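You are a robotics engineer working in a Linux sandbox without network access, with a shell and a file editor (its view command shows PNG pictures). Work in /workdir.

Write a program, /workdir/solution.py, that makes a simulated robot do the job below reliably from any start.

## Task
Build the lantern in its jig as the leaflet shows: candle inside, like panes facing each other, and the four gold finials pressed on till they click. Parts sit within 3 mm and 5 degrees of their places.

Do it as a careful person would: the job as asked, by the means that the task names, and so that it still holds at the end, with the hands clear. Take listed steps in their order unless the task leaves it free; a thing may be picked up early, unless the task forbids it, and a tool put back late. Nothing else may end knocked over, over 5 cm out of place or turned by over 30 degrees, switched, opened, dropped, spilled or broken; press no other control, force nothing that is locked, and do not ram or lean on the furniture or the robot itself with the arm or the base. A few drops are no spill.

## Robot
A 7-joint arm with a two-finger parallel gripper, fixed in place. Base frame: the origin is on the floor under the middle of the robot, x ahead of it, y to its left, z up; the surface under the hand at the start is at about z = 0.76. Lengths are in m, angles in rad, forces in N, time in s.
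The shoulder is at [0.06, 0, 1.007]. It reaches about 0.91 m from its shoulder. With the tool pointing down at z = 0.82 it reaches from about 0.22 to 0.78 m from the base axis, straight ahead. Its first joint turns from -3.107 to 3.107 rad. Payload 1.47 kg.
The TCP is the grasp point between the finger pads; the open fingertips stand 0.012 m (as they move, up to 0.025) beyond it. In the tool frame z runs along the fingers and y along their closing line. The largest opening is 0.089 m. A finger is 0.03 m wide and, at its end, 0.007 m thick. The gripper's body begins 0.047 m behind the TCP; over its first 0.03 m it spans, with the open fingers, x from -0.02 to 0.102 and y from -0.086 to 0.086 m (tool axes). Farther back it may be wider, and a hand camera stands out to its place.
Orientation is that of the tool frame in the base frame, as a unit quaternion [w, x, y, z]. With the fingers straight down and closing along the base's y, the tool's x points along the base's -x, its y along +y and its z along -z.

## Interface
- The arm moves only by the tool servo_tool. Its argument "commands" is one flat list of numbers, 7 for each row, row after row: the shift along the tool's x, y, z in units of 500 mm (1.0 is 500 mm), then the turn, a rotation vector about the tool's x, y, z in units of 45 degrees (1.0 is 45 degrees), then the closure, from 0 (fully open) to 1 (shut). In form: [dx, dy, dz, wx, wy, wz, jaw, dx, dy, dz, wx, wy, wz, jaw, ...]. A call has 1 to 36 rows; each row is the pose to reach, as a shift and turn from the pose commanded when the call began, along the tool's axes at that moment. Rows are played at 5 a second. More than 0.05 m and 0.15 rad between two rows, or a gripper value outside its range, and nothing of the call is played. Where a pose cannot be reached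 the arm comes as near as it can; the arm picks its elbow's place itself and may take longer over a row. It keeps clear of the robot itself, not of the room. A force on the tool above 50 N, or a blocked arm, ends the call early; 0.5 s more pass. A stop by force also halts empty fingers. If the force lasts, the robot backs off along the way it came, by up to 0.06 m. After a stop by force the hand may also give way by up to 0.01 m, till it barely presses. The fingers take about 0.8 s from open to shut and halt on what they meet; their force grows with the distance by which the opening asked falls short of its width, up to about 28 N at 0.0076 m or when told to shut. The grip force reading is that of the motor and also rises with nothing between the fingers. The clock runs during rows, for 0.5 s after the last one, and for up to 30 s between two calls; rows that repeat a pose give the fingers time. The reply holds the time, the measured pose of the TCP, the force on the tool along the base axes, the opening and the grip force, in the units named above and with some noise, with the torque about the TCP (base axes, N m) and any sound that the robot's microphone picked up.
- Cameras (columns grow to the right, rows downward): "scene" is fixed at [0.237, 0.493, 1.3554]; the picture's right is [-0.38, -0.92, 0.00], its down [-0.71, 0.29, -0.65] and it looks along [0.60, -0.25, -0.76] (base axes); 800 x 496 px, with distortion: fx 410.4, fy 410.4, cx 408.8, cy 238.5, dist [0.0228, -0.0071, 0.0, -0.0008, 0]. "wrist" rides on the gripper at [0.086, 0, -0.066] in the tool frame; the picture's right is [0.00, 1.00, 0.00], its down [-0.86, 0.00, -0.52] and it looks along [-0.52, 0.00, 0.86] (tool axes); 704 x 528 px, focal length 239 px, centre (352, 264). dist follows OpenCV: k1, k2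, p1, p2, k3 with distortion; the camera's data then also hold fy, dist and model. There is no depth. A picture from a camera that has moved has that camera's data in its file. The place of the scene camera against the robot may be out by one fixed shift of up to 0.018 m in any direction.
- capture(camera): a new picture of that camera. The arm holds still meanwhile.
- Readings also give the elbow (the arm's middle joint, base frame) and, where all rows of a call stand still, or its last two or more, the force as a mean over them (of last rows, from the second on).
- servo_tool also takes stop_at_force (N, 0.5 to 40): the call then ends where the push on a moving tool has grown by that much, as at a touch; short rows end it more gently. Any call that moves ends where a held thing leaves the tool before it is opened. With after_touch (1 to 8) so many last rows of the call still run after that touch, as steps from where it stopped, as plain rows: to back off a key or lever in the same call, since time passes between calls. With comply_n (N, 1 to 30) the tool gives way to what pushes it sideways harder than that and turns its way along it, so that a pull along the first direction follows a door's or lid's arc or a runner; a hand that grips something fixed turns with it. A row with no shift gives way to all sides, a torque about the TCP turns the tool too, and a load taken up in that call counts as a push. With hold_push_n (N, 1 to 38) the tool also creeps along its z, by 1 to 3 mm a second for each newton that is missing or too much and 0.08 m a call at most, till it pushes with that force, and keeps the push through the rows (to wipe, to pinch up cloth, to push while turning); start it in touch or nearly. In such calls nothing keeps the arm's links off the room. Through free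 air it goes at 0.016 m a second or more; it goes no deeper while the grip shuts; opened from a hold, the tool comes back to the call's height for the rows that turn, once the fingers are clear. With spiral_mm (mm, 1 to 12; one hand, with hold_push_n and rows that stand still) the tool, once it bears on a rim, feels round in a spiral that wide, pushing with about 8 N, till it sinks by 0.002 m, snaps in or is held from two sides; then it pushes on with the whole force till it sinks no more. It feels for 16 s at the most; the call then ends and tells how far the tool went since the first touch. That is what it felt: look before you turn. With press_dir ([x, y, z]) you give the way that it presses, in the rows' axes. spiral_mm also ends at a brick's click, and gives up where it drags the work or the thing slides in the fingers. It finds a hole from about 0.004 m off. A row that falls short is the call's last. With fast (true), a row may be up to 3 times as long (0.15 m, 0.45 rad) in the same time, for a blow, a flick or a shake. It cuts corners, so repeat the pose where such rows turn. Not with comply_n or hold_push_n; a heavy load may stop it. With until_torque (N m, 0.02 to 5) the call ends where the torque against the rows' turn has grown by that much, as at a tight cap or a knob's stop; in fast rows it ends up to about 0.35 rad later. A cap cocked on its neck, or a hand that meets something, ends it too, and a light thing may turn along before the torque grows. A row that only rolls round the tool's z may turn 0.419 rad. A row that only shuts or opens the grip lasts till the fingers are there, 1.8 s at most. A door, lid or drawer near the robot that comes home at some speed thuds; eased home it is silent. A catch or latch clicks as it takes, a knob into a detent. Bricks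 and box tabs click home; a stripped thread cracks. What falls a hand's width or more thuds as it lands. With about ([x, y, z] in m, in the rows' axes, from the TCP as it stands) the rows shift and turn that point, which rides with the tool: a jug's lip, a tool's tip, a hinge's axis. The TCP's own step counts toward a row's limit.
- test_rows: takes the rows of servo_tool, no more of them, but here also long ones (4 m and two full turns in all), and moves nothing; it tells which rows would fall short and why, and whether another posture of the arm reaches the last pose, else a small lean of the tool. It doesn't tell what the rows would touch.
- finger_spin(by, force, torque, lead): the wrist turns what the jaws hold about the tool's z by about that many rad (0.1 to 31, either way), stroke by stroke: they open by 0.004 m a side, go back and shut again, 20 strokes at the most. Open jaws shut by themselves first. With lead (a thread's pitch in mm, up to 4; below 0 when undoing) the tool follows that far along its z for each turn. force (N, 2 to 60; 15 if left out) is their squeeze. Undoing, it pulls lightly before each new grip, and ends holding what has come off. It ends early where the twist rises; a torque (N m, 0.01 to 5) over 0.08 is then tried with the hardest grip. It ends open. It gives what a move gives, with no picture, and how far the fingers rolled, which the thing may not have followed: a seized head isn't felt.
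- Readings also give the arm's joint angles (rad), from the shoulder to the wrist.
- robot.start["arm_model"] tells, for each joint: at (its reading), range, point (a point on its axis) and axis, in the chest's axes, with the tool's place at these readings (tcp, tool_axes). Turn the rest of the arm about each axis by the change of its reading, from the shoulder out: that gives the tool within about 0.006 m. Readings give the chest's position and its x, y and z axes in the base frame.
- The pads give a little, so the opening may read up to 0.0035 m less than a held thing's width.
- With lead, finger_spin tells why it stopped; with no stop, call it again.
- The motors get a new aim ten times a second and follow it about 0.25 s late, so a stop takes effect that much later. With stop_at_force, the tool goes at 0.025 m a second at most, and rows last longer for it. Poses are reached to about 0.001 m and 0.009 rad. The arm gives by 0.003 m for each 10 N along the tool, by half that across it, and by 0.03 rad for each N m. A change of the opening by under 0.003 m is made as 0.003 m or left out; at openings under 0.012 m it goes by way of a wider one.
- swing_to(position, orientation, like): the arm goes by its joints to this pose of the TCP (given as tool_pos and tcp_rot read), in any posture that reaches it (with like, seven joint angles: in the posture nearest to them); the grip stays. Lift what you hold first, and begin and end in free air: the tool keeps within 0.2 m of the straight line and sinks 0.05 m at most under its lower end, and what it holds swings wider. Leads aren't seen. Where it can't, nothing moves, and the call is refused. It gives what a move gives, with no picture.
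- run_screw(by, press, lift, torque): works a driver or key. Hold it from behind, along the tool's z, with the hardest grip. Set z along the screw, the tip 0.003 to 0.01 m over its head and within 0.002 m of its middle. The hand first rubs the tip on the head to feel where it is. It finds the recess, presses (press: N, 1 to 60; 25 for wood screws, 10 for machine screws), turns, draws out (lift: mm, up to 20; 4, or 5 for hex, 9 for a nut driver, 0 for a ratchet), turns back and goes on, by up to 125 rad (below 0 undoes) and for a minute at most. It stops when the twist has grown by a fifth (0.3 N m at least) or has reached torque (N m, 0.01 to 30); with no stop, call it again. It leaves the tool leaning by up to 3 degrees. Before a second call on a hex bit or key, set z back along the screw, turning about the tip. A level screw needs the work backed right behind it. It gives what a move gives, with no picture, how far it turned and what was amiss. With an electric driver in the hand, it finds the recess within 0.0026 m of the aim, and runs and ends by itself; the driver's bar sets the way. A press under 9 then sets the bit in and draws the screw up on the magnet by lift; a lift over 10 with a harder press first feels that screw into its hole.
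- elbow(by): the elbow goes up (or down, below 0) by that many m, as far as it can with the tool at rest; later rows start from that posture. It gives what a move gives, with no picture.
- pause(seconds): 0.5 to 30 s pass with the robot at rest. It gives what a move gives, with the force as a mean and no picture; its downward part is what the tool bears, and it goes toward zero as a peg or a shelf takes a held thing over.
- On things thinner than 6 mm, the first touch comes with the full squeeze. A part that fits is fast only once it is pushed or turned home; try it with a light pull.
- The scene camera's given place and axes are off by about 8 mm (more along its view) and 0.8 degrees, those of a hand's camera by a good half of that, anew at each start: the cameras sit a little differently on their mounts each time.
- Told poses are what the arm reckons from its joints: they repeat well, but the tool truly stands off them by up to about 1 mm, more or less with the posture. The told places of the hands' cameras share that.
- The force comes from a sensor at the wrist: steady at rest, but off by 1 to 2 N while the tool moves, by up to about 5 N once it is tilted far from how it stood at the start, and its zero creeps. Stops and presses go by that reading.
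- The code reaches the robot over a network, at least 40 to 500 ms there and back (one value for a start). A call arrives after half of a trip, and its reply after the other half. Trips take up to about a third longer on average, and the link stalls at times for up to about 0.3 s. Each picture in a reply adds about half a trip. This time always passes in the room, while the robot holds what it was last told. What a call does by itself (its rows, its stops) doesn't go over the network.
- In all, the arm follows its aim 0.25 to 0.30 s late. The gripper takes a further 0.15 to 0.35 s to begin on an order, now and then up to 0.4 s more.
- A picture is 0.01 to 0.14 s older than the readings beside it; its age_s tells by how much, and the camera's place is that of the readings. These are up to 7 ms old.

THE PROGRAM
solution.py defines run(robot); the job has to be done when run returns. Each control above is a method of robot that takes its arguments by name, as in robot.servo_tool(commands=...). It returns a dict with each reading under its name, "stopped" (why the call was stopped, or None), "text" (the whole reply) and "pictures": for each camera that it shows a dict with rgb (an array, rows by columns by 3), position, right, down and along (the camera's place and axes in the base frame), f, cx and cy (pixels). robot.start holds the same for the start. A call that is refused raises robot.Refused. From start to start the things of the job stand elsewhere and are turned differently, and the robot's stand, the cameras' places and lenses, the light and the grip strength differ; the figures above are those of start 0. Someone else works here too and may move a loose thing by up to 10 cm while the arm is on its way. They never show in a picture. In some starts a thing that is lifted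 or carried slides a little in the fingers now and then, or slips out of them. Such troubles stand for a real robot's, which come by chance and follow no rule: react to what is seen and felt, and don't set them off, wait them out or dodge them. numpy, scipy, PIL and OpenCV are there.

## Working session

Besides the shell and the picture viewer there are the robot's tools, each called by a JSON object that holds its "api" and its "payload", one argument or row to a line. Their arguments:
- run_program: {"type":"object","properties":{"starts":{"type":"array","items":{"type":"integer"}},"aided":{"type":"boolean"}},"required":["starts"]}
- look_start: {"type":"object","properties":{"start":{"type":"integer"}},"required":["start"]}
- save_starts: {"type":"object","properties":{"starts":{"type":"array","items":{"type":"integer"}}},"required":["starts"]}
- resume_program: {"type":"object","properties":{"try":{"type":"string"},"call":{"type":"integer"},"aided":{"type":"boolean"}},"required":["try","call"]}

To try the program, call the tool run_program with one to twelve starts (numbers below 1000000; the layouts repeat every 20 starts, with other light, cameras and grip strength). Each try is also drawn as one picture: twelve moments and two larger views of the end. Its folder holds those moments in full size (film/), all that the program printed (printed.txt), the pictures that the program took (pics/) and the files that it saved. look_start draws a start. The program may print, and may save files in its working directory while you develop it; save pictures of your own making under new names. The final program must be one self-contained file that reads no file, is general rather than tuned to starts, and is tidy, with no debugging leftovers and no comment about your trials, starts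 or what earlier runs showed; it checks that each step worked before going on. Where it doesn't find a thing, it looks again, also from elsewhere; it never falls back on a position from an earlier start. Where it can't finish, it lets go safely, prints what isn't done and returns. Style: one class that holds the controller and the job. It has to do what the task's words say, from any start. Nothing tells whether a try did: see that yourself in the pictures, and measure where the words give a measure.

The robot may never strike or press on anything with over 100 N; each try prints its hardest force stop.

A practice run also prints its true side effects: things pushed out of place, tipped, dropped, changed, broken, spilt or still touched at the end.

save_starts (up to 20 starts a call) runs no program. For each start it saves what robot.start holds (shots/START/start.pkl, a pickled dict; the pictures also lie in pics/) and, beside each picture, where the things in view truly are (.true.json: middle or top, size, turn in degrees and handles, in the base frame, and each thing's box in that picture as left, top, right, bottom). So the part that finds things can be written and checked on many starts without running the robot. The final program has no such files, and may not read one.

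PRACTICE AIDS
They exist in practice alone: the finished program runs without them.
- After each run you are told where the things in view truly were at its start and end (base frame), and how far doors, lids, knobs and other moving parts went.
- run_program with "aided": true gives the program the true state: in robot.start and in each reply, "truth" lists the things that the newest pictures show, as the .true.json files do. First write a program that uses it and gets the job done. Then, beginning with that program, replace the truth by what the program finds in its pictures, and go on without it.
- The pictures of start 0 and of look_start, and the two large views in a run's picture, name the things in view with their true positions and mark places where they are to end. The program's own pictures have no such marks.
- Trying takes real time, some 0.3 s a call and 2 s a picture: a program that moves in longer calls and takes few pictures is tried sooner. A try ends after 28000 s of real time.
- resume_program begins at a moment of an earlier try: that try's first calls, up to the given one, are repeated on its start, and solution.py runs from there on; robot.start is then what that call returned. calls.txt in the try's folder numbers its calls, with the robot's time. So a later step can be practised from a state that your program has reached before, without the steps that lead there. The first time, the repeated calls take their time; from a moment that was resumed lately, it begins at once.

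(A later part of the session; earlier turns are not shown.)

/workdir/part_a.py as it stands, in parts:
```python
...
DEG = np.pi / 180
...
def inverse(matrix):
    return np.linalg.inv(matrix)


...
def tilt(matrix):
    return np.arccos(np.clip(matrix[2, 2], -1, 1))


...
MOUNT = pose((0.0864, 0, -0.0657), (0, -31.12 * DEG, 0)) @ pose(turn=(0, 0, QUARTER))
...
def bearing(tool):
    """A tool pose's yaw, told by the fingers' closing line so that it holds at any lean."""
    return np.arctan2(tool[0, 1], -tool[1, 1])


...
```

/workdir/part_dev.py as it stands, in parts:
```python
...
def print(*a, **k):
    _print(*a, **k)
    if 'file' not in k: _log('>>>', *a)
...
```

```bash
cd /workdir && sed -n 900,1365p solution.py
```

```text
        self.tool = picture.tool
        return picture

    def find_foot(self):
        """Finds the foot and calibrates the hand camera on it."""
        self.swing_home()
        for offset in FOOT_LOOKOUTS:
            self.move(at_height(self.tool, HOME[2, 3]))
            self.move(shifted(HOME, offset), settle=2)
            score, plate = find_plate(self.look(), self.foot[2, 3], 0)
            if score > 0.7 and self.calibrate(plate):
                return
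        raise GiveUp("the lantern's foot is not to be found")

    def calibrate(self, plate):
        """Measures the foot and the hand camera's place together. Tells whether the plate is the foot."""
        poses = [hand(plate[:3, 3] + offset, yaw) @ pose(turn=(roll, 0, 0)) for offset, yaw, roll in CALIBRATION_VIEWS]
        self.cross(poses[0])
        pictures = []
        for goal in poses:
            self.move(goal, settle=2)
            pictures.append(self.look())
        correction, foot, share = fit_camera(pictures, plate)
        if share < 0.7:
            return False
        self.correction, self.foot, self.white = correction, foot, measure_white(pictures, foot)
        return True

    def view(self, picture, hiding):
        """The picture with a mask of what neither the gripper nor these parts cover."""
        return picture, clear_view(picture, [solid for part in hiding for solid in part.solids])

    def view_of_lost(self, picture, shape):
        """The picture with a mask of where a lost part may show: beside the known ones, or before unlike ones."""
        known = self.loose + self.built + [Part(FOOT, self.foot)] * (shape is FRAME)
        before = self.view(picture, [part for part in known if part.shape.colour == shape.colour])[1]
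        before *= cv2.dilate(tint(picture, shape.colour), np.ones((5, 5))) > 0.7
        return picture, np.maximum(self.view(picture, known)[1], before)

    def survey(self, shift):
        """Pictures from all along the board."""
        pictures = []
        for forward, sideways in SURVEY_VIEWS:
            self.travel(hand(carry(self.foot, (forward + shift, sideways, 0.24)), heading(self.foot), 20 * DEG))
            pictures.append(self.look())
        return pictures

    def list_parts(self):
        """Finds the parts that stand waiting on the board, and so their holders; the posts share one rack."""
        views = [self.view(picture, []) for picture in self.survey(0)]
        for shape, needed in Counter(shape for shape, _ in self.steps_left).items():
            found = find_parts(views, shape, self.foot)[:needed]
            self.loose += [Part(shape, placed) for placed in found]
            if found and shape.holder is not None:
                holders = [carry(inverse(self.foot) @ placed, shape.holder) for placed in found]
                self.holders += list(carry(self.foot, [box_round(np.vstack(holders))] if shape is POST else holders))

    def search(self, shape):
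        """Searches for a lost part of this shape, whether it stands or lies, and lists it."""
        self.opening = FULL_OPENING
        for shift in (0, 0.08):
            views = [self.view_of_lost(picture, shape) for picture in self.survey(shift)]
            standing = [carry(placed, shape.middle) for placed in find_parts(views, shape, self.foot)]
            for spot in standing[:2] + colour_spots(views, shape, self.foot):
                if self.examine(shape, spot):
                    return

    def examine(self, shape, spot):
        """Looks at a spot from three sides. Tells whether a part of this shape is there, and lists it."""
        views = []
        for yaw in (-1.6, 0, 1.6):
            vantage = hand(spot + (0, 0, 0.06 + np.ptp(shape.solids[0]) / 2), yaw)
            while stretch(self.overhead(vantage, vantage)) > FULL_STRETCH:
                vantage = shifted(vantage, -0.01 * unit(spot * (1, 1, 0)))
            while clearance(carry(vantage, hand_boxes(self.opening, self.opening)), self.obstacles()) < 0.015:
                vantage = raised(vantage, 0.01)
            self.travel(vantage)
            views.append(self.view_of_lost(self.look(), shape))
        fit = fit_fallen(views, shape, spot)
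        if fit.share < 0.55:
            return False
        self.loose.append(Part(shape, settle_pose(views, shape, fit.pose)))
        return True

    # ------------------------------------------------------------------------------------------ planning

    def obstacles(self):
        """Boxes round all that stands on and behind the board."""
        parts = self.loose + self.built + [Part(FOOT, self.foot), Part(CLUTTER, self.foot)]
        return np.array([corners for part in parts for corners in part.boxes] + self.holders)

    def awkwardness(self, load, placed, obstacles):
        """A cost for holding a load at this pose: the wrist's twist, the arm's stretch and the nearness of things."""
        tool, part = load.tool_at(placed), Part(load.shape, placed)
        yaw = bearing(tool)
        if abs(yaw) > 2.5 or abs(yaw - np.arctan2(tool[1, 3], tool[0, 3])) > 2.7 or tool[2, 2] > 0.05:
            return np.inf
        if any(apart(tool, other) < 0.015 and abs(np.sin(yaw - bearing(other))) < 0.3 for other in self.failed):
            return np.inf
        swept, opened = (carry(tool, hand_boxes(load.opening, shut)) for shut in (load.width, load.opening))
        margins = np.vstack([swept[:-3] + (0, 0, 1.5 * MM), swept[-3:] - (0, 0, 20 * MM)])
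        if clearance(margins, Part(BENCH, self.foot).boxes) < 0.1 * MM or clearance(opened, part.boxes) < 1 * MM:
            return np.inf
        gap = clearance(swept, obstacles)
        if gap < 0.3 * MM:
            return np.inf
        reach = max(stretch(tool), stretch(at_height(tool, self.safe_level(load.shape.hang))))
        undercut = swept[..., 2].min() < part.boxes[0, :, 2].min()
        return (0.1 * abs(yaw) + 1 + tool[2, 2] + undercut + 200 * max(reach - FULL_STRETCH, 0)
                + 3 * np.exp(-gap / 0.005))

    def turns_with_room(self, load, placed, obstacles, short=0.0):
        """The turns of a part at this pose in which the hand can hold it so far short of there, with their costs."""
        ways = [placed @ way for way in load.shape.ways]
        rated = [(self.awkwardness(load, raised(way, short), obstacles) + 20 * short, way, short) for way in ways]
        return [option for option in rated if option[0] < np.inf]

    def in_reach(self, tools, hanging):
        """Whether the arm can go from here down to each of these tool poses in turn."""
        stops = [self.tool]
        for tool in tools:
            above = at_height(tool, max(tool[2, 3], self.safe_level(hanging)))
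            stops += [above, tool, above]
        rows = [row for leg in zip(stops, stops[1:]) for row in straight_path(*leg, 1)[::-6][::-1]]
        try:
            return "short" not in self.robot.test_rows(commands=self.commands(rows))["text"]
        except self.robot.Refused:
            return False

    def plan(self, part, seat):
        """Chooses how to hold a part, and how to count its own and its seat's turn. None if there is no way."""
        shape, obstacles, fallen = part.shape, self.obstacles(), askew(part.pose)
        shorts = (0, 30 * MM, 60 * MM) if fallen and shape in PANES and not askew(seat) else (0,)
        plans = []
        for cost, grip in (fallen_grips if fallen else standing_grips)(shape):
            sources = self.turns_with_room(grip, part.pose, obstacles)
            seats = [end for short in shorts if sources for end in self.turns_with_room(grip, seat, obstacles, short)]
            plans += [(cost + taking + placing, replace(grip, source=source, seat=way, short=short))
                      for (taking, source, _), (placing, way, short) in product(sources, seats)]
        verdicts = {}

        def reached(*tools):
            key = tuple(np.round([tool[:3, :3] for tool in tools], 2).ravel())
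            if key not in verdicts:
                verdicts[key] = self.in_reach(tools, shape.hang)
            return verdicts[key]

        for _, load in sorted(plans, key=lambda plan: plan[0]):
            first, last = load.tool_at(load.source), load.tool_at(raised(load.seat, load.short))
            if not fallen or (reached(backed_off(first, LOOK), first) and reached(last) and reached(first, last)):
                return load
        return None

    def free_places(self, shape):
        """Poses in which a part can lie on the board: for each way that it may point, the one with the most room."""
        lying, obstacles = pose(turn=(QUARTER, 0, 0)) @ pose(-shape.middle), self.obstacles()
        level = BOARD_LEVEL + np.ptp(shape.solids[0][:, 1]) / 2
        spots = grid(np.arange(-85, 86, 17) * MM, np.arange(-300, 301, 15) * MM, (level,))
        places = []
        for yaw in np.arange(0, 360, 45) * DEG:
            poses = [self.foot @ upright(spot, yaw) @ lying for spot in spots]
            rooms = [clearance(Part(shape, placed).boxes, obstacles) for placed in poses]
            places.append((max(rooms), poses[np.argmax(rooms)]))
        return [placed for room, placed in sorted(places, key=lambda place: -place[0]) if room > 8 * MM]

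    def route(self, part, seat):
        """A way to take a part to its seat or, if it lies badly, to a place on the board from which there is one."""
        shape, load = part.shape, self.plan(part, seat)
        if load or not askew(part.pose):
            return load
        for place in self.free_places(shape):
            load = self.plan(part, place)
            if load and self.plan(Part(shape, place), seat):
                return load
        return self.plan(Part(shape, part.pose @ shape.upended), seat) if shape in PANES else None

    # ------------------------------------------------------------------------------------------ picking

    def pick(self, shape, seat):
        """Takes a loose part of this shape for the seat: a fallen one if it can, or else the nearest."""
        self.untwist()
        if sum(part.shape is shape for part in self.loose) < sum(other is shape for other, _ in self.steps_left):
            self.search(shape)
            self.untwist()
        parts = [part for part in self.loose if part.shape is shape]
        for part in sorted(parts, key=lambda part: (not askew(part.pose), np.linalg.norm(part.pose[:2, 3]))):
            self.loose.remove(part)
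            load = self.route(part, seat)
            if load:
                self.opening = load.opening
                load.source = self.measure_fallen(load) if askew(part.pose) else self.measure(load)
                return self.take(load, load.source)
            self.loose.append(part)
        raise GiveUp(f"the {shape.name} cannot be taken as it lies" if parts else f"no {shape.name} is to be found")

    def measure(self, load):
        """The pose of a standing part from close by."""
        shape, placed, vantage = load.shape, load.source, inverse(load.gripped)
        if shape in PANES:      # seen face-on
            outward = np.sign(placed[:2, 1] @ placed[:2, 3])
            vantage = hand((0, -outward * 15 * MM, 90 * MM), outward * QUARTER, 10 * DEG)
        for _ in range(3):
            self.travel(raised(placed @ vantage, LOOK))
            fit = fit_standing([self.view(self.look(), [])], shape, placed)
            if fit.share < 0.42:
                break
            if apart(fit.pose, placed) < 5 * MM:
                return fit.pose
            placed = fit.pose
        raise Mishap(f"the {shape.name} is not where it was")

    def measure_fallen(self, load):
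        """The pose of a fallen part, put right across the fingers by a look from close by."""
        tool = load.tool_at(load.source)
        self.failed.append(tool)        # till it has worked
        self.cross(backed_off(tool, LOOK))
        self.feel_way(backed_off(tool, LOOK))
        self.move(self.tool, settle=1)
        view = self.view_of_lost(self.look(), load.shape)
        fit = fit_shape([view], load.shape, load.source, (0, 2 * MM, 0, 0, 0, 0), tool, (4, 2))
        if fit.share < 0.25:
            raise Mishap(f"the {load.shape.name} is not where it was")
        return fit.pose

    def take(self, load, placed):
        """Closes the fingers round the part at this pose, from close by, and lifts it out of its holder."""
        self.move(backed_off(load.tool_at(placed), LOOK), settle=1)
        self.feel_way(load.tool_at(placed))
        self.set_opening(0)
        off_centre = (inverse(self.look().tool) @ placed - load.pose)[:3, 3]
        self.load = replace(load, gripped=shifted(load.pose, off_centre * (1, 0, 1)), slide=0.0)
        self.check_grip()
        self.move(raised(self.tool, 0.03), step=7 * MM)
        self.check_grip()
        self.failed.clear()

    def grips(self):
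        """Whether the fingers stand as far apart as the load is wide."""
        return max(self.load.width - 3.6 * MM, 1 * MM) < self.reading["grip_width"] < self.load.width + 3 * MM

    def check_grip(self):
        if not self.grips():
            raise Mishap(f"the {self.load.shape.name} is not in the fingers")

    def carried(self):
        return Part(self.load.shape, self.tool @ self.load.pose)

    def watch_load(self):
        """Takes a picture and follows the load in it: down the fingers, and across them. Returns the picture."""
        load, shape = self.load, self.load.shape
        self.check_grip()
        picture = self.look()
        slid = [self.tool @ load.gripped @ pose((0, 0, -slide)) for slide in SLIDES]
        pivot = shifted(slid[0], carry(self.tool, (0, 0, PAD)) - slid[0][:3, 3])
        views = [self.view(picture, [])]
        if shape is FRAME or load.width == EDGEWAYS:    # its face shows, which tells its whole pose
            spread = (1 * MM, 1 * MM, 2 * MM, 0.3 * DEG, 0.3 * DEG, 0.5 * DEG)
            fit = fit_shape(views, shape, self.carried().pose, spread, pivot, (3, 2))
            if fit.share < 0.7:
                fit = best_fit([fit] + [fit_shape(views, shape, guess, spread, pivot) for guess in slid[10::5]])
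        else:
            if shape not in PANES:                      # a pane is seen edge-on, so its slide is left to touch
                load.slide = SLIDES[coverage([(picture, clear_view(picture, margin=0))], shape, slid).argmax()]
            spread = (0, 0.5 * MM, 0, 0.5 * DEG, 0, 1 * DEG if shape in PANES else 0)
            fit = fit_shape(views, shape, self.carried().pose, spread, pivot, (3, 2))
        if fit.share > 0.25:
            load.gripped = inverse(self.tool) @ fit.pose @ pose((0, 0, load.slide))
        return picture

    # ------------------------------------------------------------------------------------------ placing

    def sight(self, picture):
        """The load's seat as this picture shows it, by the foot or, once that is on, the top frame."""
        frame = next((part for part in self.built if part.shape is FRAME), None)
        if frame:
            mark = frame
            hiding = frame.solids[1:] + [part.solids[0] for part in self.built if part.shape is FINIAL]
        else:
            mark = Part(FOOT, self.foot)
            hiding = [solid for part in self.loose + self.built for solid in part.solids]
        views = [(picture, clear_view(picture, hiding + self.carried().solids))]
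        fit = fit_shape(views, mark.shape, mark.pose, standing_spread(FOOT, 1 * MM), reaches=(4, 2))
        return fit.pose @ inverse(mark.pose) @ self.load.seat if fit.share > 0.5 else self.load.seat

    def line_up(self, nudge, height):
        """Brings the load to this height right over its seat. Returns the seat as last seen."""
        for _ in range(4):
            site = self.sight(self.watch_load())
            wanted = site @ pose((*nudge, height))
            error = inverse(wanted) @ self.carried().pose
            self.move(self.load.tool_at(wanted), step=0.01, settle=1)
            if np.linalg.norm(error[:2, 3]) < 1 * MM and np.linalg.norm(rotvec(error)) < 1 * DEG:
                break
        return site

    def height_over(self, site):
        return self.carried().pose[2, 3] - site[2, 3]

    def descend(self, site, height, step):
        """Lowers the load to this height over the site. Tells whether it touched something on the way."""
        left = self.height_over(site) - height
        return left > 1 * MM and self.lower(left, touch=5, step=step)

    def feed_pane(self, site):
        """Jiggles a pane into its grooves and feeds it down."""
        if not self.descend(site, self.load.shape.entry - 12 * MM, 1 * MM):
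            self.play([shifted(self.tool, aside * site[:3, 1]) for aside in JIGGLE])
            self.descend(site, self.load.short or -10 * MM, 3 * MM)

    def insert(self, nudges):
        """Lowers the load into its seat by touch; where it is held up, tries again with the next of the nudges."""
        shape, seat = self.load.shape, self.load.seat
        hover = shape.entry + shape.hover
        self.cross(self.load.tool_at(raised(seat, hover)))
        self.move(self.tool, settle=1)
        self.watch_load()
        self.descend(seat, hover, 4 * MM)
        for nudge in nudges:
            self.move(raised(self.tool, hover - self.height_over(seat)), step=0.01, settle=1)
            site = self.line_up(nudge, hover)
            if shape in PANES:
                self.feed_pane(site)
            else:
                self.descend(site, -10 * MM, 1 * MM)
            if self.height_over(site) > shape.leeway:
                self.watch_load()
            if self.height_over(site) <= shape.leeway:
                return Part(shape, site)
        raise GiveUp(f"the {shape.name} does not go into its place")

    def release(self):
        self.set_opening(self.load.opening)
        self.load = None
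        self.move(raised(self.tool, LOOK), settle=2)

    def set_down(self, placed):
        """Lowers the load by touch to this pose on the board and lets go."""
        self.cross(self.load.tool_at(placed))
        self.check_grip()
        self.descend(placed, -0.03, 2 * MM)
        self.release()

    def wedges(self, pane):
        """Looks from above whether the pane has missed a groove, so that a post beside it leans."""
        self.travel(hand(carry(self.foot, (-0.06, 0, 0.175)), heading(self.foot), 20 * DEG))
        view = self.view(self.look(), [part for part in self.built if part.shape in PANES] + [pane])
        posts = [part.pose for part in self.built if part.shape is POST and apart(part.pose, pane.pose) < 0.06]
        return any(tilt(climb([view], POST, post, (0, 0, 0, 2 * DEG, 2 * DEG, 0))) > 2.4 * DEG for post in posts)

    def shows(self, part):
        """Whether a picture from here shows the part at its place; of a pane, its top between the posts."""
        shape, hiding = part.shape, []
        if shape in PANES:
            shape, hiding = replace(shape, outlines=(), rim=PANE_RIM), [one for one in self.built if one.shape is POST]
        view = self.view(self.look(), hiding)
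        fit = fit_shape([view], shape, part.pose, standing_spread(shape, 2 * MM), reaches=(5, 2))
        error = inverse(part.pose) @ fit.pose
        return (fit.matched > 12 and fit.share > (0.3 if shape.rim is None else 0.6)
                and np.linalg.norm(error[:3, 3]) < 3.5 * MM and abs(heading(error)) < 4 * DEG)

    def confirm(self, part):
        """Looks for the part at its place, if need be from two more sides."""
        if self.shows(part):
            return True
        for sideways in (0.07, -0.07):
            self.travel(at_height(hand(part.pose[:3, 3] + (-0.03, sideways, 0), 0), self.safe_level(0.06)))
            if self.shows(part):
                return True
        return False

    def put_in(self):
        """Inserts the load and lets go. A pane that turns out to be wedged is drawn out and inserted again."""
        nudges = iter(NUDGES)
        while True:
            source, part = self.load.source, self.insert(nudges)
            self.release()
            if part.shape not in PANES or not self.wedges(part):
                break
            load = self.plan(part, part.pose)
            if not load:
                raise GiveUp("a pane is wedged beside its groove")
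            self.opening = load.opening
            self.travel(raised(load.tool_at(load.source), LOOK))
            self.take(replace(load, source=source), load.source)
            self.move(raised(self.tool, part.shape.entry), step=0.01)
        if not self.confirm(part):
            raise Mishap(f"the {part.shape.name} does not show in its place")
        return part

    def press_home(self, finial, clicks):
        """Presses a finial down with the shut fingertips till there have been more than so many clicks."""
        tip = finial.solids[0][:, 2].max() + finger_reach(0)
        above = at_height(hand(finial.pose[:3, 3], bearing(self.tool)), tip + 8 * MM)
        self.set_opening(0)
        self.move(at_height(above, self.tool[2, 3]))
        self.move(above)
        if not self.lower(14 * MM, touch=3):
            raise Mishap("the finial is not on its pin")
        free = self.reading["wrist_force"][2]
        for depth in (6 * MM,) + (2 * MM,) * 9:
            if self.clicks > clicks or self.reading["wrist_force"][2] - free > 32:
                break
            self.move(raised(self.tool, -depth), step=1 * MM)
        self.move(above, step=5 * MM)
        if self.clicks == clicks:
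            raise GiveUp("a finial does not click")

    # ------------------------------------------------------------------------------------------ the steps

    def mount(self, shape, place):
        """Fetches a part of this shape and puts it in its place on the foot."""
        part, clicks = Part(shape, self.foot @ place), self.clicks
        for attempt in range(8):
            try:
                if attempt:
                    self.retreat()
                if not self.load and not (attempt and self.confirm(part)):  # a lost part may have fallen into place
                    self.pick(shape, part.pose)
                if self.load and askew(self.load.seat):     # it has to be laid down and taken anew
                    spot = carry(self.load.seat, shape.middle)
                    self.set_down(self.load.seat)
                    self.examine(shape, spot)
                    continue
                if self.load:
                    part = self.put_in()
                if shape is FINIAL:
                    self.press_home(part, clicks)
                self.built.append(part)
                return
            except Mishap as mishap:
                print(f"Trying again: {mishap}.")
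        raise GiveUp(f"the {shape.name} went wrong again and again")

    def retreat(self):
        """Takes the hand up; fingers that do not hold their load as they should let go first."""
        if self.load and not self.grips():
            self.set_opening(max(self.reading["grip_width"], self.load.width) + 0.75 * PLAY)
            self.load = None
        self.cross(self.tool)

    def let_go(self):
        """Puts back what the fingers still hold and takes the hand up."""
        self.retreat()
        if self.load:
            self.set_down(self.load.source)
        self.move(raised(self.overhead(self.tool, self.tool), 0.03))

    def build(self):
        troubles = GiveUp, Mishap, self.robot.Refused
        try:
            self.find_foot()
            self.list_parts()
            while self.steps_left:
                self.mount(*self.steps_left[0])
                self.steps_left.pop(0)
            print("The lantern is built.")
        except troubles as trouble:
            print(f"Stopped: {trouble}. Not done: {', '.join(shape.name for shape, _ in self.steps_left)}.")
        try:
            self.let_go()
        except troubles as trouble:
            print(f"The hand could not be taken clear: {trouble}.")


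def run(robot):
    LanternBuilder(robot).build()
```

```bash
cd /workdir && ls runs/030_start213 && head -5 runs/030_start213/calls.txt | cut -c1-200 && grep -n -i -E "stop|left" runs/030_start213/calls.txt | cut -c1-200 | head -40; wc -l runs/030_start21*/calls.txt; cat ver.py
```

```text
calls.txt
film
film.png
pics
printed.txt
solution.py
1 3.4 s swing_to
2 4.2 s servo_tool
3 5.5 s servo_tool
4 5.5 s capture
5 8.1 s servo_tool
  421 runs/030_start212/calls.txt
  463 runs/030_start213/calls.txt
  423 runs/030_start214/calls.txt
  421 runs/030_start215/calls.txt
  416 runs/030_start216/calls.txt
  420 runs/030_start217/calls.txt
  434 runs/030_start218/calls.txt
  416 runs/030_start219/calls.txt
 3414 total
"""ver.py batch: for each try, the last look into the open lantern and the end as the scene camera shows it"""
import sys,glob,json,cv2,numpy as np
from part_a import *
tiles=[]
for d in sorted(glob.glob(f'runs/{sys.argv[1]}_start*')):
    fs=sorted(glob.glob(d+'/pics/*_wrist.json'),key=lambda f:int(f.split('/')[-1].split('_')[0]))[1:]
    P=[]
    for f in fs:
        j=json.load(open(f)); T=np.eye(4); T[:3,:3]=np.column_stack([j['right'],j['down'],j['along']]); T[:3,3]=j['position']; P.append(T@inverse(MOUNT))
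    k=[i for i,T in enumerate(P) if abs(T[2,3]-.997)<.006 and abs(180-tilt(T)/DEG-20)<1.5 and abs(bearing(T))<.1][-1]
    a=cv2.imread(fs[k][:-4]+'png')[130:370,232:472]
    b=cv2.imread(fs[-1][:-4]+'png')[100:440,182:522]; b=cv2.resize(b,(240,240),interpolation=cv2.INTER_AREA)
    t=np.hstack([a,b]); cv2.putText(t,d.split('start')[1],(3,16),0,.55,(0,0,255),2); tiles.append(t)
while len(tiles)%3: tiles.append(tiles[0]*0)
cv2.imwrite('v/a.png',np.vstack([np.hstack(tiles[i:i+3]) for i in range(0,len(tiles),3)]))
```

{"api": "run_program", "payload": {
  "starts": [224,225,226,227,228,229,230,231]
}}

```text
start 224: the program ran to its end; ended at 758 s after 411 calls; force stops 0; side effects: none; picture: runs/031_start224/film.png
truly, at the start (base frame, m): battery candle middle [0.395, 0.245, 0.832], turned -90.0 degrees; grooved post middle [0.435, 0.435, 0.866], turned -90.0 degrees; grooved post middle [0.435, 0.365, 0.866], turned -90.0 degrees; grooved post middle [0.51, 0.435, 0.866], turned -90.0 degrees; grooved post middle [0.51, 0.365, 0.866], turned -90.0 degrees; pink lantern pane middle [0.55, -0.105, 0.848], turned -90.0 degrees; blue lantern pane middle [0.55, -0.225, 0.848], turned -90.0 degrees; blue lantern pane middle [0.49, -0.105, 0.848], turned -90.0 degrees; pink lantern pane middle [0.49, -0.225, 0.848], turned -90.0 degrees; lantern top frame middle [0.515, 0.245, 0.83], turned -90.0 degrees; gilt finial middle [0.42, -0.07, 0.818], turned -90.0 degrees; gilt finial middle [0.42, -0.132, 0.818], turned -90.0 degrees; gilt finial middle [0.42, -0.194, 0.818], turned -90.0 degrees; gilt finial middle [0.42, -0.256, 0.818], turned -90.0 degrees; lantern foot middle [0.47, 0.07, 0.811], turned -90.0 degrees; lantern work board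 middle [0.47, 0.07, 0.792], turned -90.0 degrees
truly, at the end (base frame, m): battery candle middle [0.47, 0.07, 0.848], turned -95.0 degrees; grooved post middle [0.518, 0.118, 0.874], turned 2.0 degrees; grooved post middle [0.422, 0.118, 0.874], turned 0.0 degrees; pink lantern pane middle [0.422, 0.07, 0.87], turned 90.0 degrees; blue lantern pane middle [0.471, 0.022, 0.87], turned -180.0 degrees; blue lantern pane middle [0.471, 0.117, 0.87], turned 0.0 degrees; lantern top frame middle [0.47, 0.07, 0.944], turned -90.0 degrees; gilt finial middle [0.518, 0.118, 0.941], turned -90.0 degrees; gilt finial middle [0.519, 0.022, 0.941], turned -89.0 degrees; gilt finial middle [0.422, 0.118, 0.941], turned -89.0 degrees; gilt finial middle [0.423, 0.022, 0.941], turned -90.0 degrees; lantern foot middle [0.47, 0.07, 0.811], turned -90.0 degrees; lantern work board middle [0.47, 0.07, 0.792], turned -90.0 degrees
truly, parts that move: drying box door turns from 0 (shut) to 110 (open) degrees: 0 at the start, 0 to 0 on the way, 0 at the end; drying box knob turns from -35 (shut) to 35 (open) degrees: -35 at the start, -35 to -35 on the way, -35 at the end
The lantern is built.

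start 225: the program ran to its end; ended at 854 s after 416 calls; force stops 0; side effects: none; picture: runs/031_start225/film.png
truly, at the start (base frame, m): battery candle middle [0.445, 0.145, 0.832], turned -90.0 degrees; grooved post middle [0.485, 0.335, 0.866], turned -90.0 degrees; grooved post middle [0.485, 0.265, 0.866], turned -90.0 degrees; grooved post middle [0.56, 0.335, 0.866], turned -90.0 degrees; grooved post middle [0.56, 0.265, 0.866], turned -90.0 degrees; pink lantern pane middle [0.6, -0.205, 0.848], turned -90.0 degrees; blue lantern pane middle [0.6, -0.325, 0.848], turned -90.0 degrees; blue lantern pane middle [0.54, -0.205, 0.848], turned -90.0 degrees; pink lantern pane middle [0.54, -0.325, 0.848], turned -90.0 degrees; lantern top frame middle [0.565, 0.145, 0.83], turned -90.0 degrees; gilt finial middle [0.47, -0.17, 0.818], turned -90.0 degrees; gilt finial middle [0.47, -0.232, 0.818], turned -90.0 degrees; gilt finial middle [0.47, -0.294, 0.818], turned -90.0 degrees; gilt finial middle [0.47, -0.356, 0.818], turned -90.0 degrees
truly, at the end (base frame, m): battery candle middle [0.519, -0.03, 0.848], turned -90.0 degrees; grooved post middle [0.568, -0.078, 0.874], turned -90.0 degrees; grooved post middle [0.568, 0.018, 0.874], turned 0.0 degrees; grooved post middle [0.472, -0.078, 0.874], turned -89.0 degrees; grooved post middle [0.472, 0.018, 0.874], turned -1.0 degrees; pink lantern pane middle [0.472, -0.03, 0.87], turned 90.0 degrees; blue lantern pane middle [0.521, -0.078, 0.87], turned 180.0 degrees; blue lantern pane middle [0.521, 0.018, 0.87], turned 0.0 degrees; lantern top frame middle [0.52, -0.029, 0.944], turned -90.0 degrees; gilt finial middle [0.568, 0.018, 0.941], turned -90.0 degrees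; gilt finial middle [0.568, -0.078, 0.941], turned -90.0 degrees; gilt finial middle [0.472, 0.018, 0.941], turned -90.0 degrees; gilt finial middle [0.472, -0.078, 0.941], turned -90.0 degrees; lantern foot middle [0.52, -0.03, 0.811], turned -90.0 degrees; lantern work board middle [0.52, -0.03, 0.792], turned -90.0 degrees
truly, parts that move: drying box door turns from 0 (shut) to 110 (open) degrees: 0 at the start, 0 to 0 on the way, 0 at the end; drying box knob turns from -35 (shut) to 35 (open) degrees: -35 at the start, -35 to -35 on the way, -35 at the end
The lantern is built.

start 226: the program ran to its end; ended at 745 s after 416 calls; force stops 0; side effects: none; picture: runs/031_start226/film.png
truly, at the start (base frame, m): battery candle middle [0.495, 0.145, 0.832], turned -90.0 degrees; grooved post middle [0.535, 0.335, 0.866], turned -90.0 degrees; grooved post middle [0.535, 0.265, 0.866], turned -90.0 degrees; grooved post middle [0.61, 0.335, 0.866], turned -90.0 degrees; grooved post middle [0.61, 0.265, 0.866], turned -90.0 degrees; pink lantern pane middle [0.65, -0.205, 0.848], turned -90.0 degrees; blue lantern pane middle [0.65, -0.325, 0.848], turned -90.0 degrees; blue lantern pane middle [0.59, -0.205, 0.848], turned -90.0 degrees; pink lantern pane middle [0.59, -0.325, 0.848], turned -90.0 degrees; lantern top frame middle [0.615, 0.145, 0.83], turned -90.0 degrees; gilt finial middle [0.52, -0.17, 0.818], turned -90.0 degrees; gilt finial middle [0.52, -0.232, 0.818], turned -90.0 degrees; gilt finial middle [0.52, -0.294, 0.818], turned -90.0 degrees; gilt finial middle [0.52, -0.356, 0.818], turned -90.0 degrees; lantern foot middle [0.57, -0.03, 0.811], turned -90.0 degrees; lantern work board middle [0.57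, -0.03, 0.792], turned -90.0 degrees
truly, at the end (base frame, m): battery candle middle [0.57, -0.031, 0.848], turned -90.0 degrees; grooved post middle [0.619, -0.078, 0.874], turned -90.0 degrees; grooved post middle [0.619, 0.018, 0.874], turned 0.0 degrees; grooved post middle [0.523, -0.078, 0.874], turned -90.0 degrees; grooved post middle [0.523, 0.018, 0.874], turned 1.0 degrees; pink lantern pane middle [0.522, -0.03, 0.87], turned -90.0 degrees; blue lantern pane middle [0.571, -0.078, 0.87], turned 0.0 degrees; blue lantern pane middle [0.571, 0.018, 0.87], turned 0.0 degrees; pink lantern pane middle [0.618, -0.029, 0.87], turned -90.0 degrees; lantern top frame middle [0.57, -0.03, 0.944], turned 90.0 degrees; gilt finial middle [0.619, 0.018, 0.941], turned -90.0 degrees; gilt finial middle [0.619, -0.078, 0.941], turned -90.0 degrees; gilt finial middle [0.523, 0.018, 0.941], turned -90.0 degrees; gilt finial middle [0.523, -0.078, 0.941], turned -90.0 degrees; lantern foot middle [0.57, -0.03, 0.811], turned -90.0 degrees; lantern work board middle [0.57, -0.03, 0.792], turned -90.0 degrees
truly, parts that move: drying box door turns from 0 (shut) to 110 (open) degrees: 0 at the start, 0 to 0 on the way, 0 at the end; drying box knob turns from -35 (shut) to 35 (open) degrees: -35 at the start, -35 to -35 on the way, -35 at the end
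The lantern is built.

start 227: the program ran to its end; ended at 752 s after 421 calls; force stops 0; side effects: none; picture: runs/031_start227/film.png
truly, at the start (base frame, m): battery candle middle [0.345, 0.245, 0.832], turned -90.0 degrees; grooved post middle [0.385, 0.435, 0.866], turned -90.0 degrees; grooved post middle [0.385, 0.365, 0.866], turned -90.0 degrees; grooved post middle [0.46, 0.435, 0.866], turned -90.0 degrees; grooved post middle [0.46, 0.365, 0.866], turned -90.0 degrees; pink lantern pane middle [0.5, -0.105, 0.848], turned -90.0 degrees; blue lantern pane middle [0.5, -0.225, 0.848], turned -90.0 degrees; blue lantern pane middle [0.44, -0.105, 0.848], turned -90.0 degrees; pink lantern pane middle [0.44, -0.225, 0.848], turned -90.0 degrees; lantern top frame middle [0.465, 0.245, 0.83], turned -90.0 degrees; gilt finial middle [0.37, -0.07, 0.818], turned -90.0 degrees; gilt finial middle [0.37, -0.132, 0.818], turned -90.0 degrees; gilt finial middle [0.37, -0.194, 0.818], turned -90.0 degrees; gilt finial middle [0.37, -0.256, 0.818], turned -90.0 degrees; lantern foot middle [0.42, 0.07, 0.811], turned -90.0 degrees; lantern work board middle [0.42, 0.07, 0.792], turned -90.0 degrees
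truly, at the end (base frame, m): battery candle middle [0.421, 0.07, 0.848], turned -91.0 degrees; grooved post middle [0.469, 0.118, 0.874], turned 0.0 degrees; grooved post middle [0.373, 0.022, 0.874], turned -90.0 degrees; grooved post middle [0.373, 0.118, 0.874], turned 0.0 degrees; pink lantern pane middle [0.373, 0.07, 0.87], turned 90.0 degrees; blue lantern pane middle [0.421, 0.022, 0.87], turned 180.0 degrees; blue lantern pane middle [0.421, 0.118, 0.87], turned 0.0 degrees; lantern top frame middle [0.42, 0.071, 0.944], turned -90.0 degrees; gilt finial middle [0.469, 0.118, 0.941], turned -90.0 degrees; gilt finial middle [0.469, 0.022, 0.941], turned -90.0 degrees; gilt finial middle [0.373, 0.118, 0.941], turned -90.0 degrees; gilt finial middle [0.373, 0.022, 0.941], turned -91.0 degrees; lantern foot middle [0.42, 0.07, 0.811], turned -90.0 degrees; lantern work board middle [0.42, 0.07, 0.792], turned -90.0 degrees
truly, parts that move: drying box door turns from 0 (shut) to 110 (open) degrees: 0 at the start, 0 to 0 on the way, 0 at the end; drying box knob turns from -35 (shut) to 35 (open) degrees: -35 at the start, -35 to -35 on the way, -35 at the end
The lantern is built.

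start 228: the program ran to its end; ended at 760 s after 416 calls; force stops 0; side effects: none; picture: runs/031_start228/film.png
truly, at the start (base frame, m): battery candle middle [0.445, 0.295, 0.832], turned -90.0 degrees; grooved post middle [0.485, 0.485, 0.866], turned -90.0 degrees; grooved post middle [0.485, 0.415, 0.866], turned -90.0 degrees; grooved post middle [0.56, 0.485, 0.866], turned -90.0 degrees; grooved post middle [0.56, 0.415, 0.866], turned -90.0 degrees; pink lantern pane middle [0.6, -0.055, 0.848], turned -90.0 degrees; blue lantern pane middle [0.6, -0.175, 0.848], turned -90.0 degrees; blue lantern pane middle [0.54, -0.055, 0.848], turned -90.0 degrees; pink lantern pane middle [0.54, -0.175, 0.848], turned -90.0 degrees; lantern top frame middle [0.565, 0.295, 0.83], turned -90.0 degrees; gilt finial middle [0.47, -0.02, 0.818], turned -90.0 degrees; gilt finial middle [0.47, -0.082, 0.818], turned -90.0 degrees; gilt finial middle [0.47, -0.144, 0.818], turned -90.0 degrees; gilt finial middle [0.47, -0.206, 0.818], turned -90.0 degrees
truly, at the end (base frame, m): battery candle middle [0.52, 0.12, 0.848], turned -90.0 degrees; grooved post middle [0.568, 0.072, 0.874], turned -91.0 degrees; grooved post middle [0.569, 0.168, 0.874], turned 180.0 degrees; grooved post middle [0.472, 0.072, 0.874], turned -91.0 degrees; grooved post middle [0.473, 0.168, 0.874], turned 180.0 degrees; pink lantern pane middle [0.473, 0.12, 0.87], turned -90.0 degrees; blue lantern pane middle [0.521, 0.073, 0.87], turned -180.0 degrees; blue lantern pane middle [0.521, 0.168, 0.87], turned 0.0 degrees; pink lantern pane middle [0.568, 0.12, 0.87], turned -90.0 degrees; lantern top frame middle [0.52, 0.12, 0.944], turned 90.0 degrees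; gilt finial middle [0.569, 0.169, 0.941], turned -90.0 degrees; gilt finial middle [0.568, 0.072, 0.941], turned -90.0 degrees; gilt finial middle [0.473, 0.168, 0.941], turned -90.0 degrees; gilt finial middle [0.472, 0.072, 0.941], turned -89.0 degrees; lantern foot middle [0.52, 0.12, 0.811], turned -90.0 degrees; lantern work board middle [0.52, 0.12, 0.792], turned -90.0 degrees
truly, parts that move: drying box door turns from 0 (shut) to 110 (open) degrees: 0 at the start, 0 to 0 on the way, 0 at the end; drying box knob turns from -35 (shut) to 35 (open) degrees: -35 at the start, -35 to -35 on the way, -35 at the end
The lantern is built.

start 229: the program ran to its end; ended at 807 s after 417 calls; force stops 0; side effects: none; picture: runs/031_start229/film.png
truly, at the start (base frame, m): battery candle middle [0.345, 0.195, 0.832], turned -90.0 degrees; grooved post middle [0.385, 0.385, 0.866], turned -90.0 degrees; grooved post middle [0.385, 0.315, 0.866], turned -90.0 degrees; grooved post middle [0.46, 0.385, 0.866], turned -90.0 degrees; grooved post middle [0.46, 0.315, 0.866], turned -90.0 degrees; pink lantern pane middle [0.5, -0.155, 0.848], turned -90.0 degrees; blue lantern pane middle [0.5, -0.275, 0.848], turned -90.0 degrees; blue lantern pane middle [0.44, -0.155, 0.848], turned -90.0 degrees; pink lantern pane middle [0.44, -0.275, 0.848], turned -90.0 degrees; lantern top frame middle [0.465, 0.195, 0.83], turned -90.0 degrees; gilt finial middle [0.37, -0.12, 0.818], turned -90.0 degrees; gilt finial middle [0.37, -0.182, 0.818], turned -90.0 degrees; gilt finial middle [0.37, -0.244, 0.818], turned -90.0 degrees; gilt finial middle [0.37, -0.306, 0.818], turned -90.0 degrees; lantern foot middle [0.42, 0.02, 0.811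], turned -90.0 degrees; lantern work board middle [0.42, 0.02, 0.792], turned -90.0 degrees
truly, at the end (base frame, m): battery candle middle [0.42, 0.019, 0.848], turned -90.0 degrees; grooved post middle [0.469, 0.068, 0.874], turned 0.0 degrees; grooved post middle [0.372, -0.028, 0.874], turned -89.0 degrees; grooved post middle [0.373, 0.068, 0.874], turned -1.0 degrees; pink lantern pane middle [0.372, 0.02, 0.87], turned 90.0 degrees; blue lantern pane middle [0.421, -0.028, 0.87], turned 180.0 degrees; blue lantern pane middle [0.421, 0.068, 0.87], turned 0.0 degrees; lantern top frame middle [0.42, 0.021, 0.944], turned -90.0 degrees; gilt finial middle [0.469, 0.068, 0.941], turned -89.0 degrees; gilt finial middle [0.469, -0.028, 0.941], turned -90.0 degrees; gilt finial middle [0.373, 0.068, 0.941], turned -89.0 degrees; gilt finial middle [0.372, -0.028, 0.941], turned -90.0 degrees; lantern foot middle [0.42, 0.02, 0.811], turned -90.0 degrees; lantern work board middle [0.42, 0.02, 0.792], turned -90.0 degrees
truly, parts that move: drying box door turns from 0 (shut) to 110 (open) degrees: 0 at the start, 0 to 0 on the way, 0 at the end; drying box knob turns from -35 (shut) to 35 (open) degrees: -35 at the start, -35 to -35 on the way, -35 at the end
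The lantern is built.

start 230: the program ran to its end; ended at 779 s after 437 calls; force stops 0; side effects: none; picture: runs/031_start230/film.png
truly, at the start (base frame, m): battery candle middle [0.495, 0.295, 0.832], turned -90.0 degrees; grooved post middle [0.535, 0.485, 0.866], turned -90.0 degrees; grooved post middle [0.535, 0.415, 0.866], turned -90.0 degrees; grooved post middle [0.61, 0.485, 0.866], turned -90.0 degrees; grooved post middle [0.61, 0.415, 0.866], turned -90.0 degrees; pink lantern pane middle [0.65, -0.055, 0.848], turned -90.0 degrees; blue lantern pane middle [0.65, -0.175, 0.848], turned -90.0 degrees; blue lantern pane middle [0.59, -0.055, 0.848], turned -90.0 degrees; pink lantern pane middle [0.59, -0.175, 0.848], turned -90.0 degrees; lantern top frame middle [0.615, 0.295, 0.83], turned -90.0 degrees; gilt finial middle [0.52, -0.02, 0.818], turned -90.0 degrees; gilt finial middle [0.52, -0.082, 0.818], turned -90.0 degrees; gilt finial middle [0.52, -0.144, 0.818], turned -90.0 degrees; gilt finial middle [0.52, -0.206, 0.818], turned -90.0 degrees; lantern foot middle [0.57, 0.12, 0.811], turned -90.0 degrees; lantern work board middle [0.57, 0.12, 0.792], turned -90.0 degrees
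truly, at the end (base frame, m): battery candle middle [0.571, 0.12, 0.848], turned -90.0 degrees; grooved post middle [0.619, 0.168, 0.874], turned 0.0 degrees; grooved post middle [0.523, 0.072, 0.874], turned -90.0 degrees; grooved post middle [0.523, 0.168, 0.874], turned -180.0 degrees; pink lantern pane middle [0.523, 0.121, 0.87], turned -90.0 degrees; blue lantern pane middle [0.571, 0.072, 0.87], turned -180.0 degrees; blue lantern pane middle [0.571, 0.168, 0.87], turned 0.0 degrees; lantern top frame middle [0.57, 0.12, 0.944], turned 90.0 degrees; gilt finial middle [0.619, 0.168, 0.941], turned -89.0 degrees; gilt finial middle [0.619, 0.072, 0.941], turned -90.0 degrees; gilt finial middle [0.523, 0.168, 0.941], turned -90.0 degrees; gilt finial middle [0.523, 0.072, 0.941], turned -89.0 degrees; lantern foot middle [0.57, 0.12, 0.811], turned -90.0 degrees; lantern work board middle [0.57, 0.12, 0.792], turned -90.0 degrees
truly, parts that move: drying box door turns from 0 (shut) to 110 (open) degrees: 0 at the start, 0 to 0 on the way, 0 at the end; drying box knob turns from -35 (shut) to 35 (open) degrees: -35 at the start, -35 to -35 on the way, -35 at the end
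The lantern is built.

start 231: the program ran to its end; ended at 834 s after 427 calls; force stops 0; side effects: none; picture: runs/031_start231/film.png
truly, at the start (base frame, m): battery candle middle [0.395, 0.145, 0.832], turned -90.0 degrees; grooved post middle [0.435, 0.335, 0.866], turned -90.0 degrees; grooved post middle [0.435, 0.265, 0.866], turned -90.0 degrees; grooved post middle [0.51, 0.335, 0.866], turned -90.0 degrees; grooved post middle [0.51, 0.265, 0.866], turned -90.0 degrees; pink lantern pane middle [0.55, -0.205, 0.848], turned -90.0 degrees; blue lantern pane middle [0.55, -0.325, 0.848], turned -90.0 degrees; blue lantern pane middle [0.49, -0.205, 0.848], turned -90.0 degrees; pink lantern pane middle [0.49, -0.325, 0.848], turned -90.0 degrees; lantern top frame middle [0.515, 0.145, 0.83], turned -90.0 degrees; gilt finial middle [0.42, -0.17, 0.818], turned -90.0 degrees; gilt finial middle [0.42, -0.232, 0.818], turned -90.0 degrees; gilt finial middle [0.42, -0.294, 0.818], turned -90.0 degrees; gilt finial middle [0.42, -0.356, 0.818], turned -90.0 degrees; lantern foot middle [0.47, -0.03, 0.811], turned -90.0 degrees; lantern work board middle [0.47, -0.03, 0.792], turned -90.0 degrees
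truly, at the end (base frame, m): battery candle middle [0.471, -0.03, 0.848], turned -90.0 degrees; grooved post middle [0.518, -0.078, 0.874], turned -90.0 degrees; grooved post middle [0.423, -0.078, 0.874], turned -89.0 degrees; grooved post middle [0.422, 0.018, 0.874], turned 2.0 degrees; blue lantern pane middle [0.471, -0.078, 0.87], turned -180.0 degrees; blue lantern pane middle [0.471, 0.018, 0.87], turned 0.0 degrees; pink lantern pane middle [0.422, -0.031, 0.87], turned -90.0 degrees; lantern top frame middle [0.47, -0.03, 0.944], turned 90.0 degrees; gilt finial middle [0.518, 0.017, 0.941], turned -90.0 degrees; gilt finial middle [0.518, -0.078, 0.941], turned -90.0 degrees; gilt finial middle [0.422, 0.018, 0.941], turned -90.0 degrees; gilt finial middle [0.423, -0.078, 0.941], turned -90.0 degrees; lantern foot middle [0.47, -0.03, 0.811], turned -90.0 degrees; lantern work board middle [0.47, -0.03, 0.792], turned -90.0 degrees
truly, parts that move: drying box door turns from 0 (shut) to 110 (open) degrees: 0 at the start, 0 to 0 on the way, 0 at the end; drying box knob turns from -35 (shut) to 35 (open) degrees: -35 at the start, -35 to -35 on the way, -35 at the end
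The lantern is built.
```

```bash
cd /workdir && cat > t60.py <<'E'
import sys,glob,json,cv2,numpy as np
from part_a import *
d=sys.argv[1]
fs=sorted(glob.glob(d+'/pics/*_wrist.json'),key=lambda f:int(f.split('/')[-1].split('_')[0]))
for f in fs:
    j=json.load(open(f)); T=np.eye(4); T[:3,:3]=np.column_stack([j['right'],j['down'],j['along']]); T[:3,3]=j['position']; T=T@inverse(MOUNT)
    print(f.split('/')[-1][:3],np.round(T[:3,3],3),round(bearing(T),2),round(180-tilt(T)/DEG),end=' | ')
E
python t60.py runs/030_start213 | cut -c1-6000
```

```text
000 [ 0.32  -0.309  1.047] 3.14 0 | 005 [0.459 0.    1.13 ] -0.0 15 | 008 [ 0.47  -0.032  0.952] 0.0 0 | 011 [0.43  0.028 0.972] -0.0 20 | 013 [ 0.431 -0.092  0.973] -0.0 20 | 016 [ 0.489 -0.013  0.952] -1.57 0 | 018 [0.5   0.008 0.951] -2.4 0 | 022 [ 0.45  -0.051  0.952] 1.57 0 | 025 [ 0.5   -0.072  0.953] 2.4 0 | 031 [0.309 0.329 1.062] 0.0 20 | 035 [0.391 0.21  1.061] -0.0 20 | 038 [0.351 0.09  1.062] -0.0 20 | 042 [ 0.351 -0.15   1.062] -0.0 20 | 045 [ 0.391 -0.27   1.062] 0.0 20 | 049 [ 0.311 -0.39   1.061] 0.0 20 | 053 [0.396 0.145 0.9  ] -0.0 1 | 058 [0.396 0.145 0.836] 0.0 0 | 064 [ 0.47  -0.031  1.024] -0.0 0 | 069 [ 0.469 -0.031  0.87 ] -0.0 0 | 071 [ 0.471 -0.029  0.869] -0.0 0 | 077 [ 0.47  -0.031  0.916] -0.0 0 | 082 [0.436 0.265 0.965] -1.56 0 | 087 [0.435 0.265 0.899] -1.57 0 | 093 [0.462 0.186 1.084] -1.07 0 | 096 [0.489 0.089 1.014] 0.0 0 | 101 [ 0.489 -0.052  1.015] 0.0 0 | 106 [0.31  0.33  1.059] 0.0 20 | 109 [0.39  0.21  1.062] -0.0 20 | 112 [0.351 0.091 1.062] -0.0 20 | 116 [ 0.351 -0.15   1.062] -0.0 20 | 119 [ 0.39  -0.27   1.062] -0.0 20 | 122 [ 0.311 -0.39   1.061] 0.0 20 | 126 [0.447 0.226 0.978] -1.6 0 | 130 [0.448 0.225 0.978] -0.01 0 | 135 [0.448 0.225 0.977] 1.6 0 | 139 [0.449 0.226 0.964] 0.24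 0 | 144 [0.448 0.226 0.899] 0.25 0 | 150 [0.518 0.017 1.083] 0.0 0 | 155 [0.517 0.018 0.933] 0.0 0 | 161 [0.518 0.017 0.973] -0.0 0 | 165 [0.436 0.335 0.964] -0.0 0 | 170 [0.436 0.335 0.899] 0.0 0 | 175 [ 0.518 -0.078  1.084] -0.0 1 | 180 [ 0.517 -0.078  0.933] -0.0 0 | 186 [ 0.518 -0.078  0.973] 0.01 0 | 190 [0.512 0.266 0.964] -1.56 0 | 194 [0.511 0.265 0.9  ] -1.57 0 | 200 [0.422 0.019 1.084] -0.01 0 | 205 [0.423 0.018 0.933] -0.01 0 | 210 [0.422 0.018 0.973] -0.0 1 | 215 [0.51  0.336 0.964] -0.0 0 | 219 [0.511 0.335 0.899] -0.0 0 | 224 [ 0.423 -0.078  1.084] -0.0 1 | 229 [ 0.423 -0.078  0.932] -0.0 0 | 235 [ 0.422 -0.077  0.972] -0.0 0 | 239 [ 0.535 -0.205  0.954] -0.0 10 | 244 [ 0.551 -0.206  0.88 ] -1.57 0 | 250 [ 0.518 -0.029  1.064] 1.56 1 | 253 [ 0.519 -0.029  1.038] 1.56 1 | 266 [ 0.41  -0.03   0.997] 0.0 20 | 267 [ 0.41  -0.03   0.997] 0.0 20 | 271 [ 0.477 -0.205  0.955] 0.0 10 | 275 [ 0.491 -0.205  0.879] -1.58 0 | 281 [0.47  0.018 1.064] 0.0 1 | 284 [0.47  0.018 1.036] 0.0 1 | 296 [ 0.41  -0.03   0.996] 0.0 20 | 297 [ 0.41  -0.03   0.996] 0.0 20 | 301 [ 0.534 -0.326  0.954] -0.0 10 | 305 [ 0.551 -0.325  0.879] 1.57 1 | 311 [ 0.471 -0.078  1.063] 0.0 1 | 314 [ 0.47  -0.078  1.037] 0.0 0 | 326 [ 0.411 -0.029  0.996] -0.01 20 | 327 [ 0.411 -0.029  0.996] -0.01 20 | 331 [ 0.477 -0.325  0.954] 0.0 10 | 335 [ 0.491 -0.326  0.88 ] 1.57 0 | 341 [ 0.42  -0.03   1.064] 1.57 0 | 344 [ 0.421 -0.03   1.037] 1.57 0 | 346 [ 0.423 -0.03   1.037] 1.57 0 | 358 [ 0.411 -0.03   0.997] -0.0 20 | 359 [ 0.411 -0.03   0.997] -0.0 20 | 363 [0.515 0.146 0.91 ] 1.57 0 | 367 [0.516 0.146 0.847] 1.57 1 | 372 [ 0.471 -0.029  1.025] 1.57 1 | 376 [ 0.47  -0.029  0.99 ] 1.57 0 | 381 [ 0.471 -0.03   1.026] 1.57 1 | 385 [ 0.42  -0.17   0.903] 0.0 0 | 389 [ 0.421 -0.17   0.837] -0.0 1 | 395 [0.518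 0.017 1.051] -0.0 0 | 398 [0.519 0.017 0.982] -0.0 0 | 403 [0.519 0.018 1.026] -0.0 0 | 417 [ 0.421 -0.231  0.903] -0.0 0 | 421 [ 0.421 -0.233  0.837] -0.0 0 | 426 [ 0.518 -0.078  1.05 ] -0.0 1 | 429 [ 0.518 -0.079  0.982] -0.0 0 | 435 [ 0.518 -0.078  1.026] -0.0 0 | 448 [ 0.42  -0.294  0.903] -0.01 0 | 452 [ 0.421 -0.294  0.837] -0.0 0 | 457 [0.421 0.017 1.052] 0.0 0 | 461 [0.421 0.017 0.982] 0.0 0 | 463 [0.423 0.018 0.982] -0.0 0 | 468 [0.423 0.017 1.026] -0.0 0 | 481 [ 0.419 -0.356  0.903] -0.0 0 | 486 [ 0.421 -0.356  0.837] -0.0 0 | 491 [ 0.421 -0.077  1.049] -0.0 0 | 494 [ 0.422 -0.077  0.988] -0.0 0 | 496 [ 0.422 -0.078  0.986] -0.0 0 | 501 [ 0.423 -0.077  1.031] -0.01 1 | 
```

```bash
cd /workdir && python ver.py 031 && python - <<'E'
import cv2,numpy as np
t=[cv2.resize(cv2.imread(f'runs/030_start213/pics/{n}_wrist.png'),(528,396)) for n in ('087','093','126','139')]
cv2.imwrite('v/b.png',np.vstack([np.hstack(t[:2]),np.hstack(t[2:])]))
E
md5sum solution.py runs/030_start213/solution.py runs/031_start231/solution.py; cat runs/03[01]_start*/printed.txt | sort | uniq -c
```

```text
05f5265cfb98faf6ccdddacb66c4f39d  solution.py
05f5265cfb98faf6ccdddacb66c4f39d  runs/030_start213/solution.py
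05f5265cfb98faf6ccdddacb66c4f39d  runs/031_start231/solution.py
     20 The lantern is built.
      1 Trying again: stopped in row 5: the held thing left the tool; the commanded pose is now the measured one.
```

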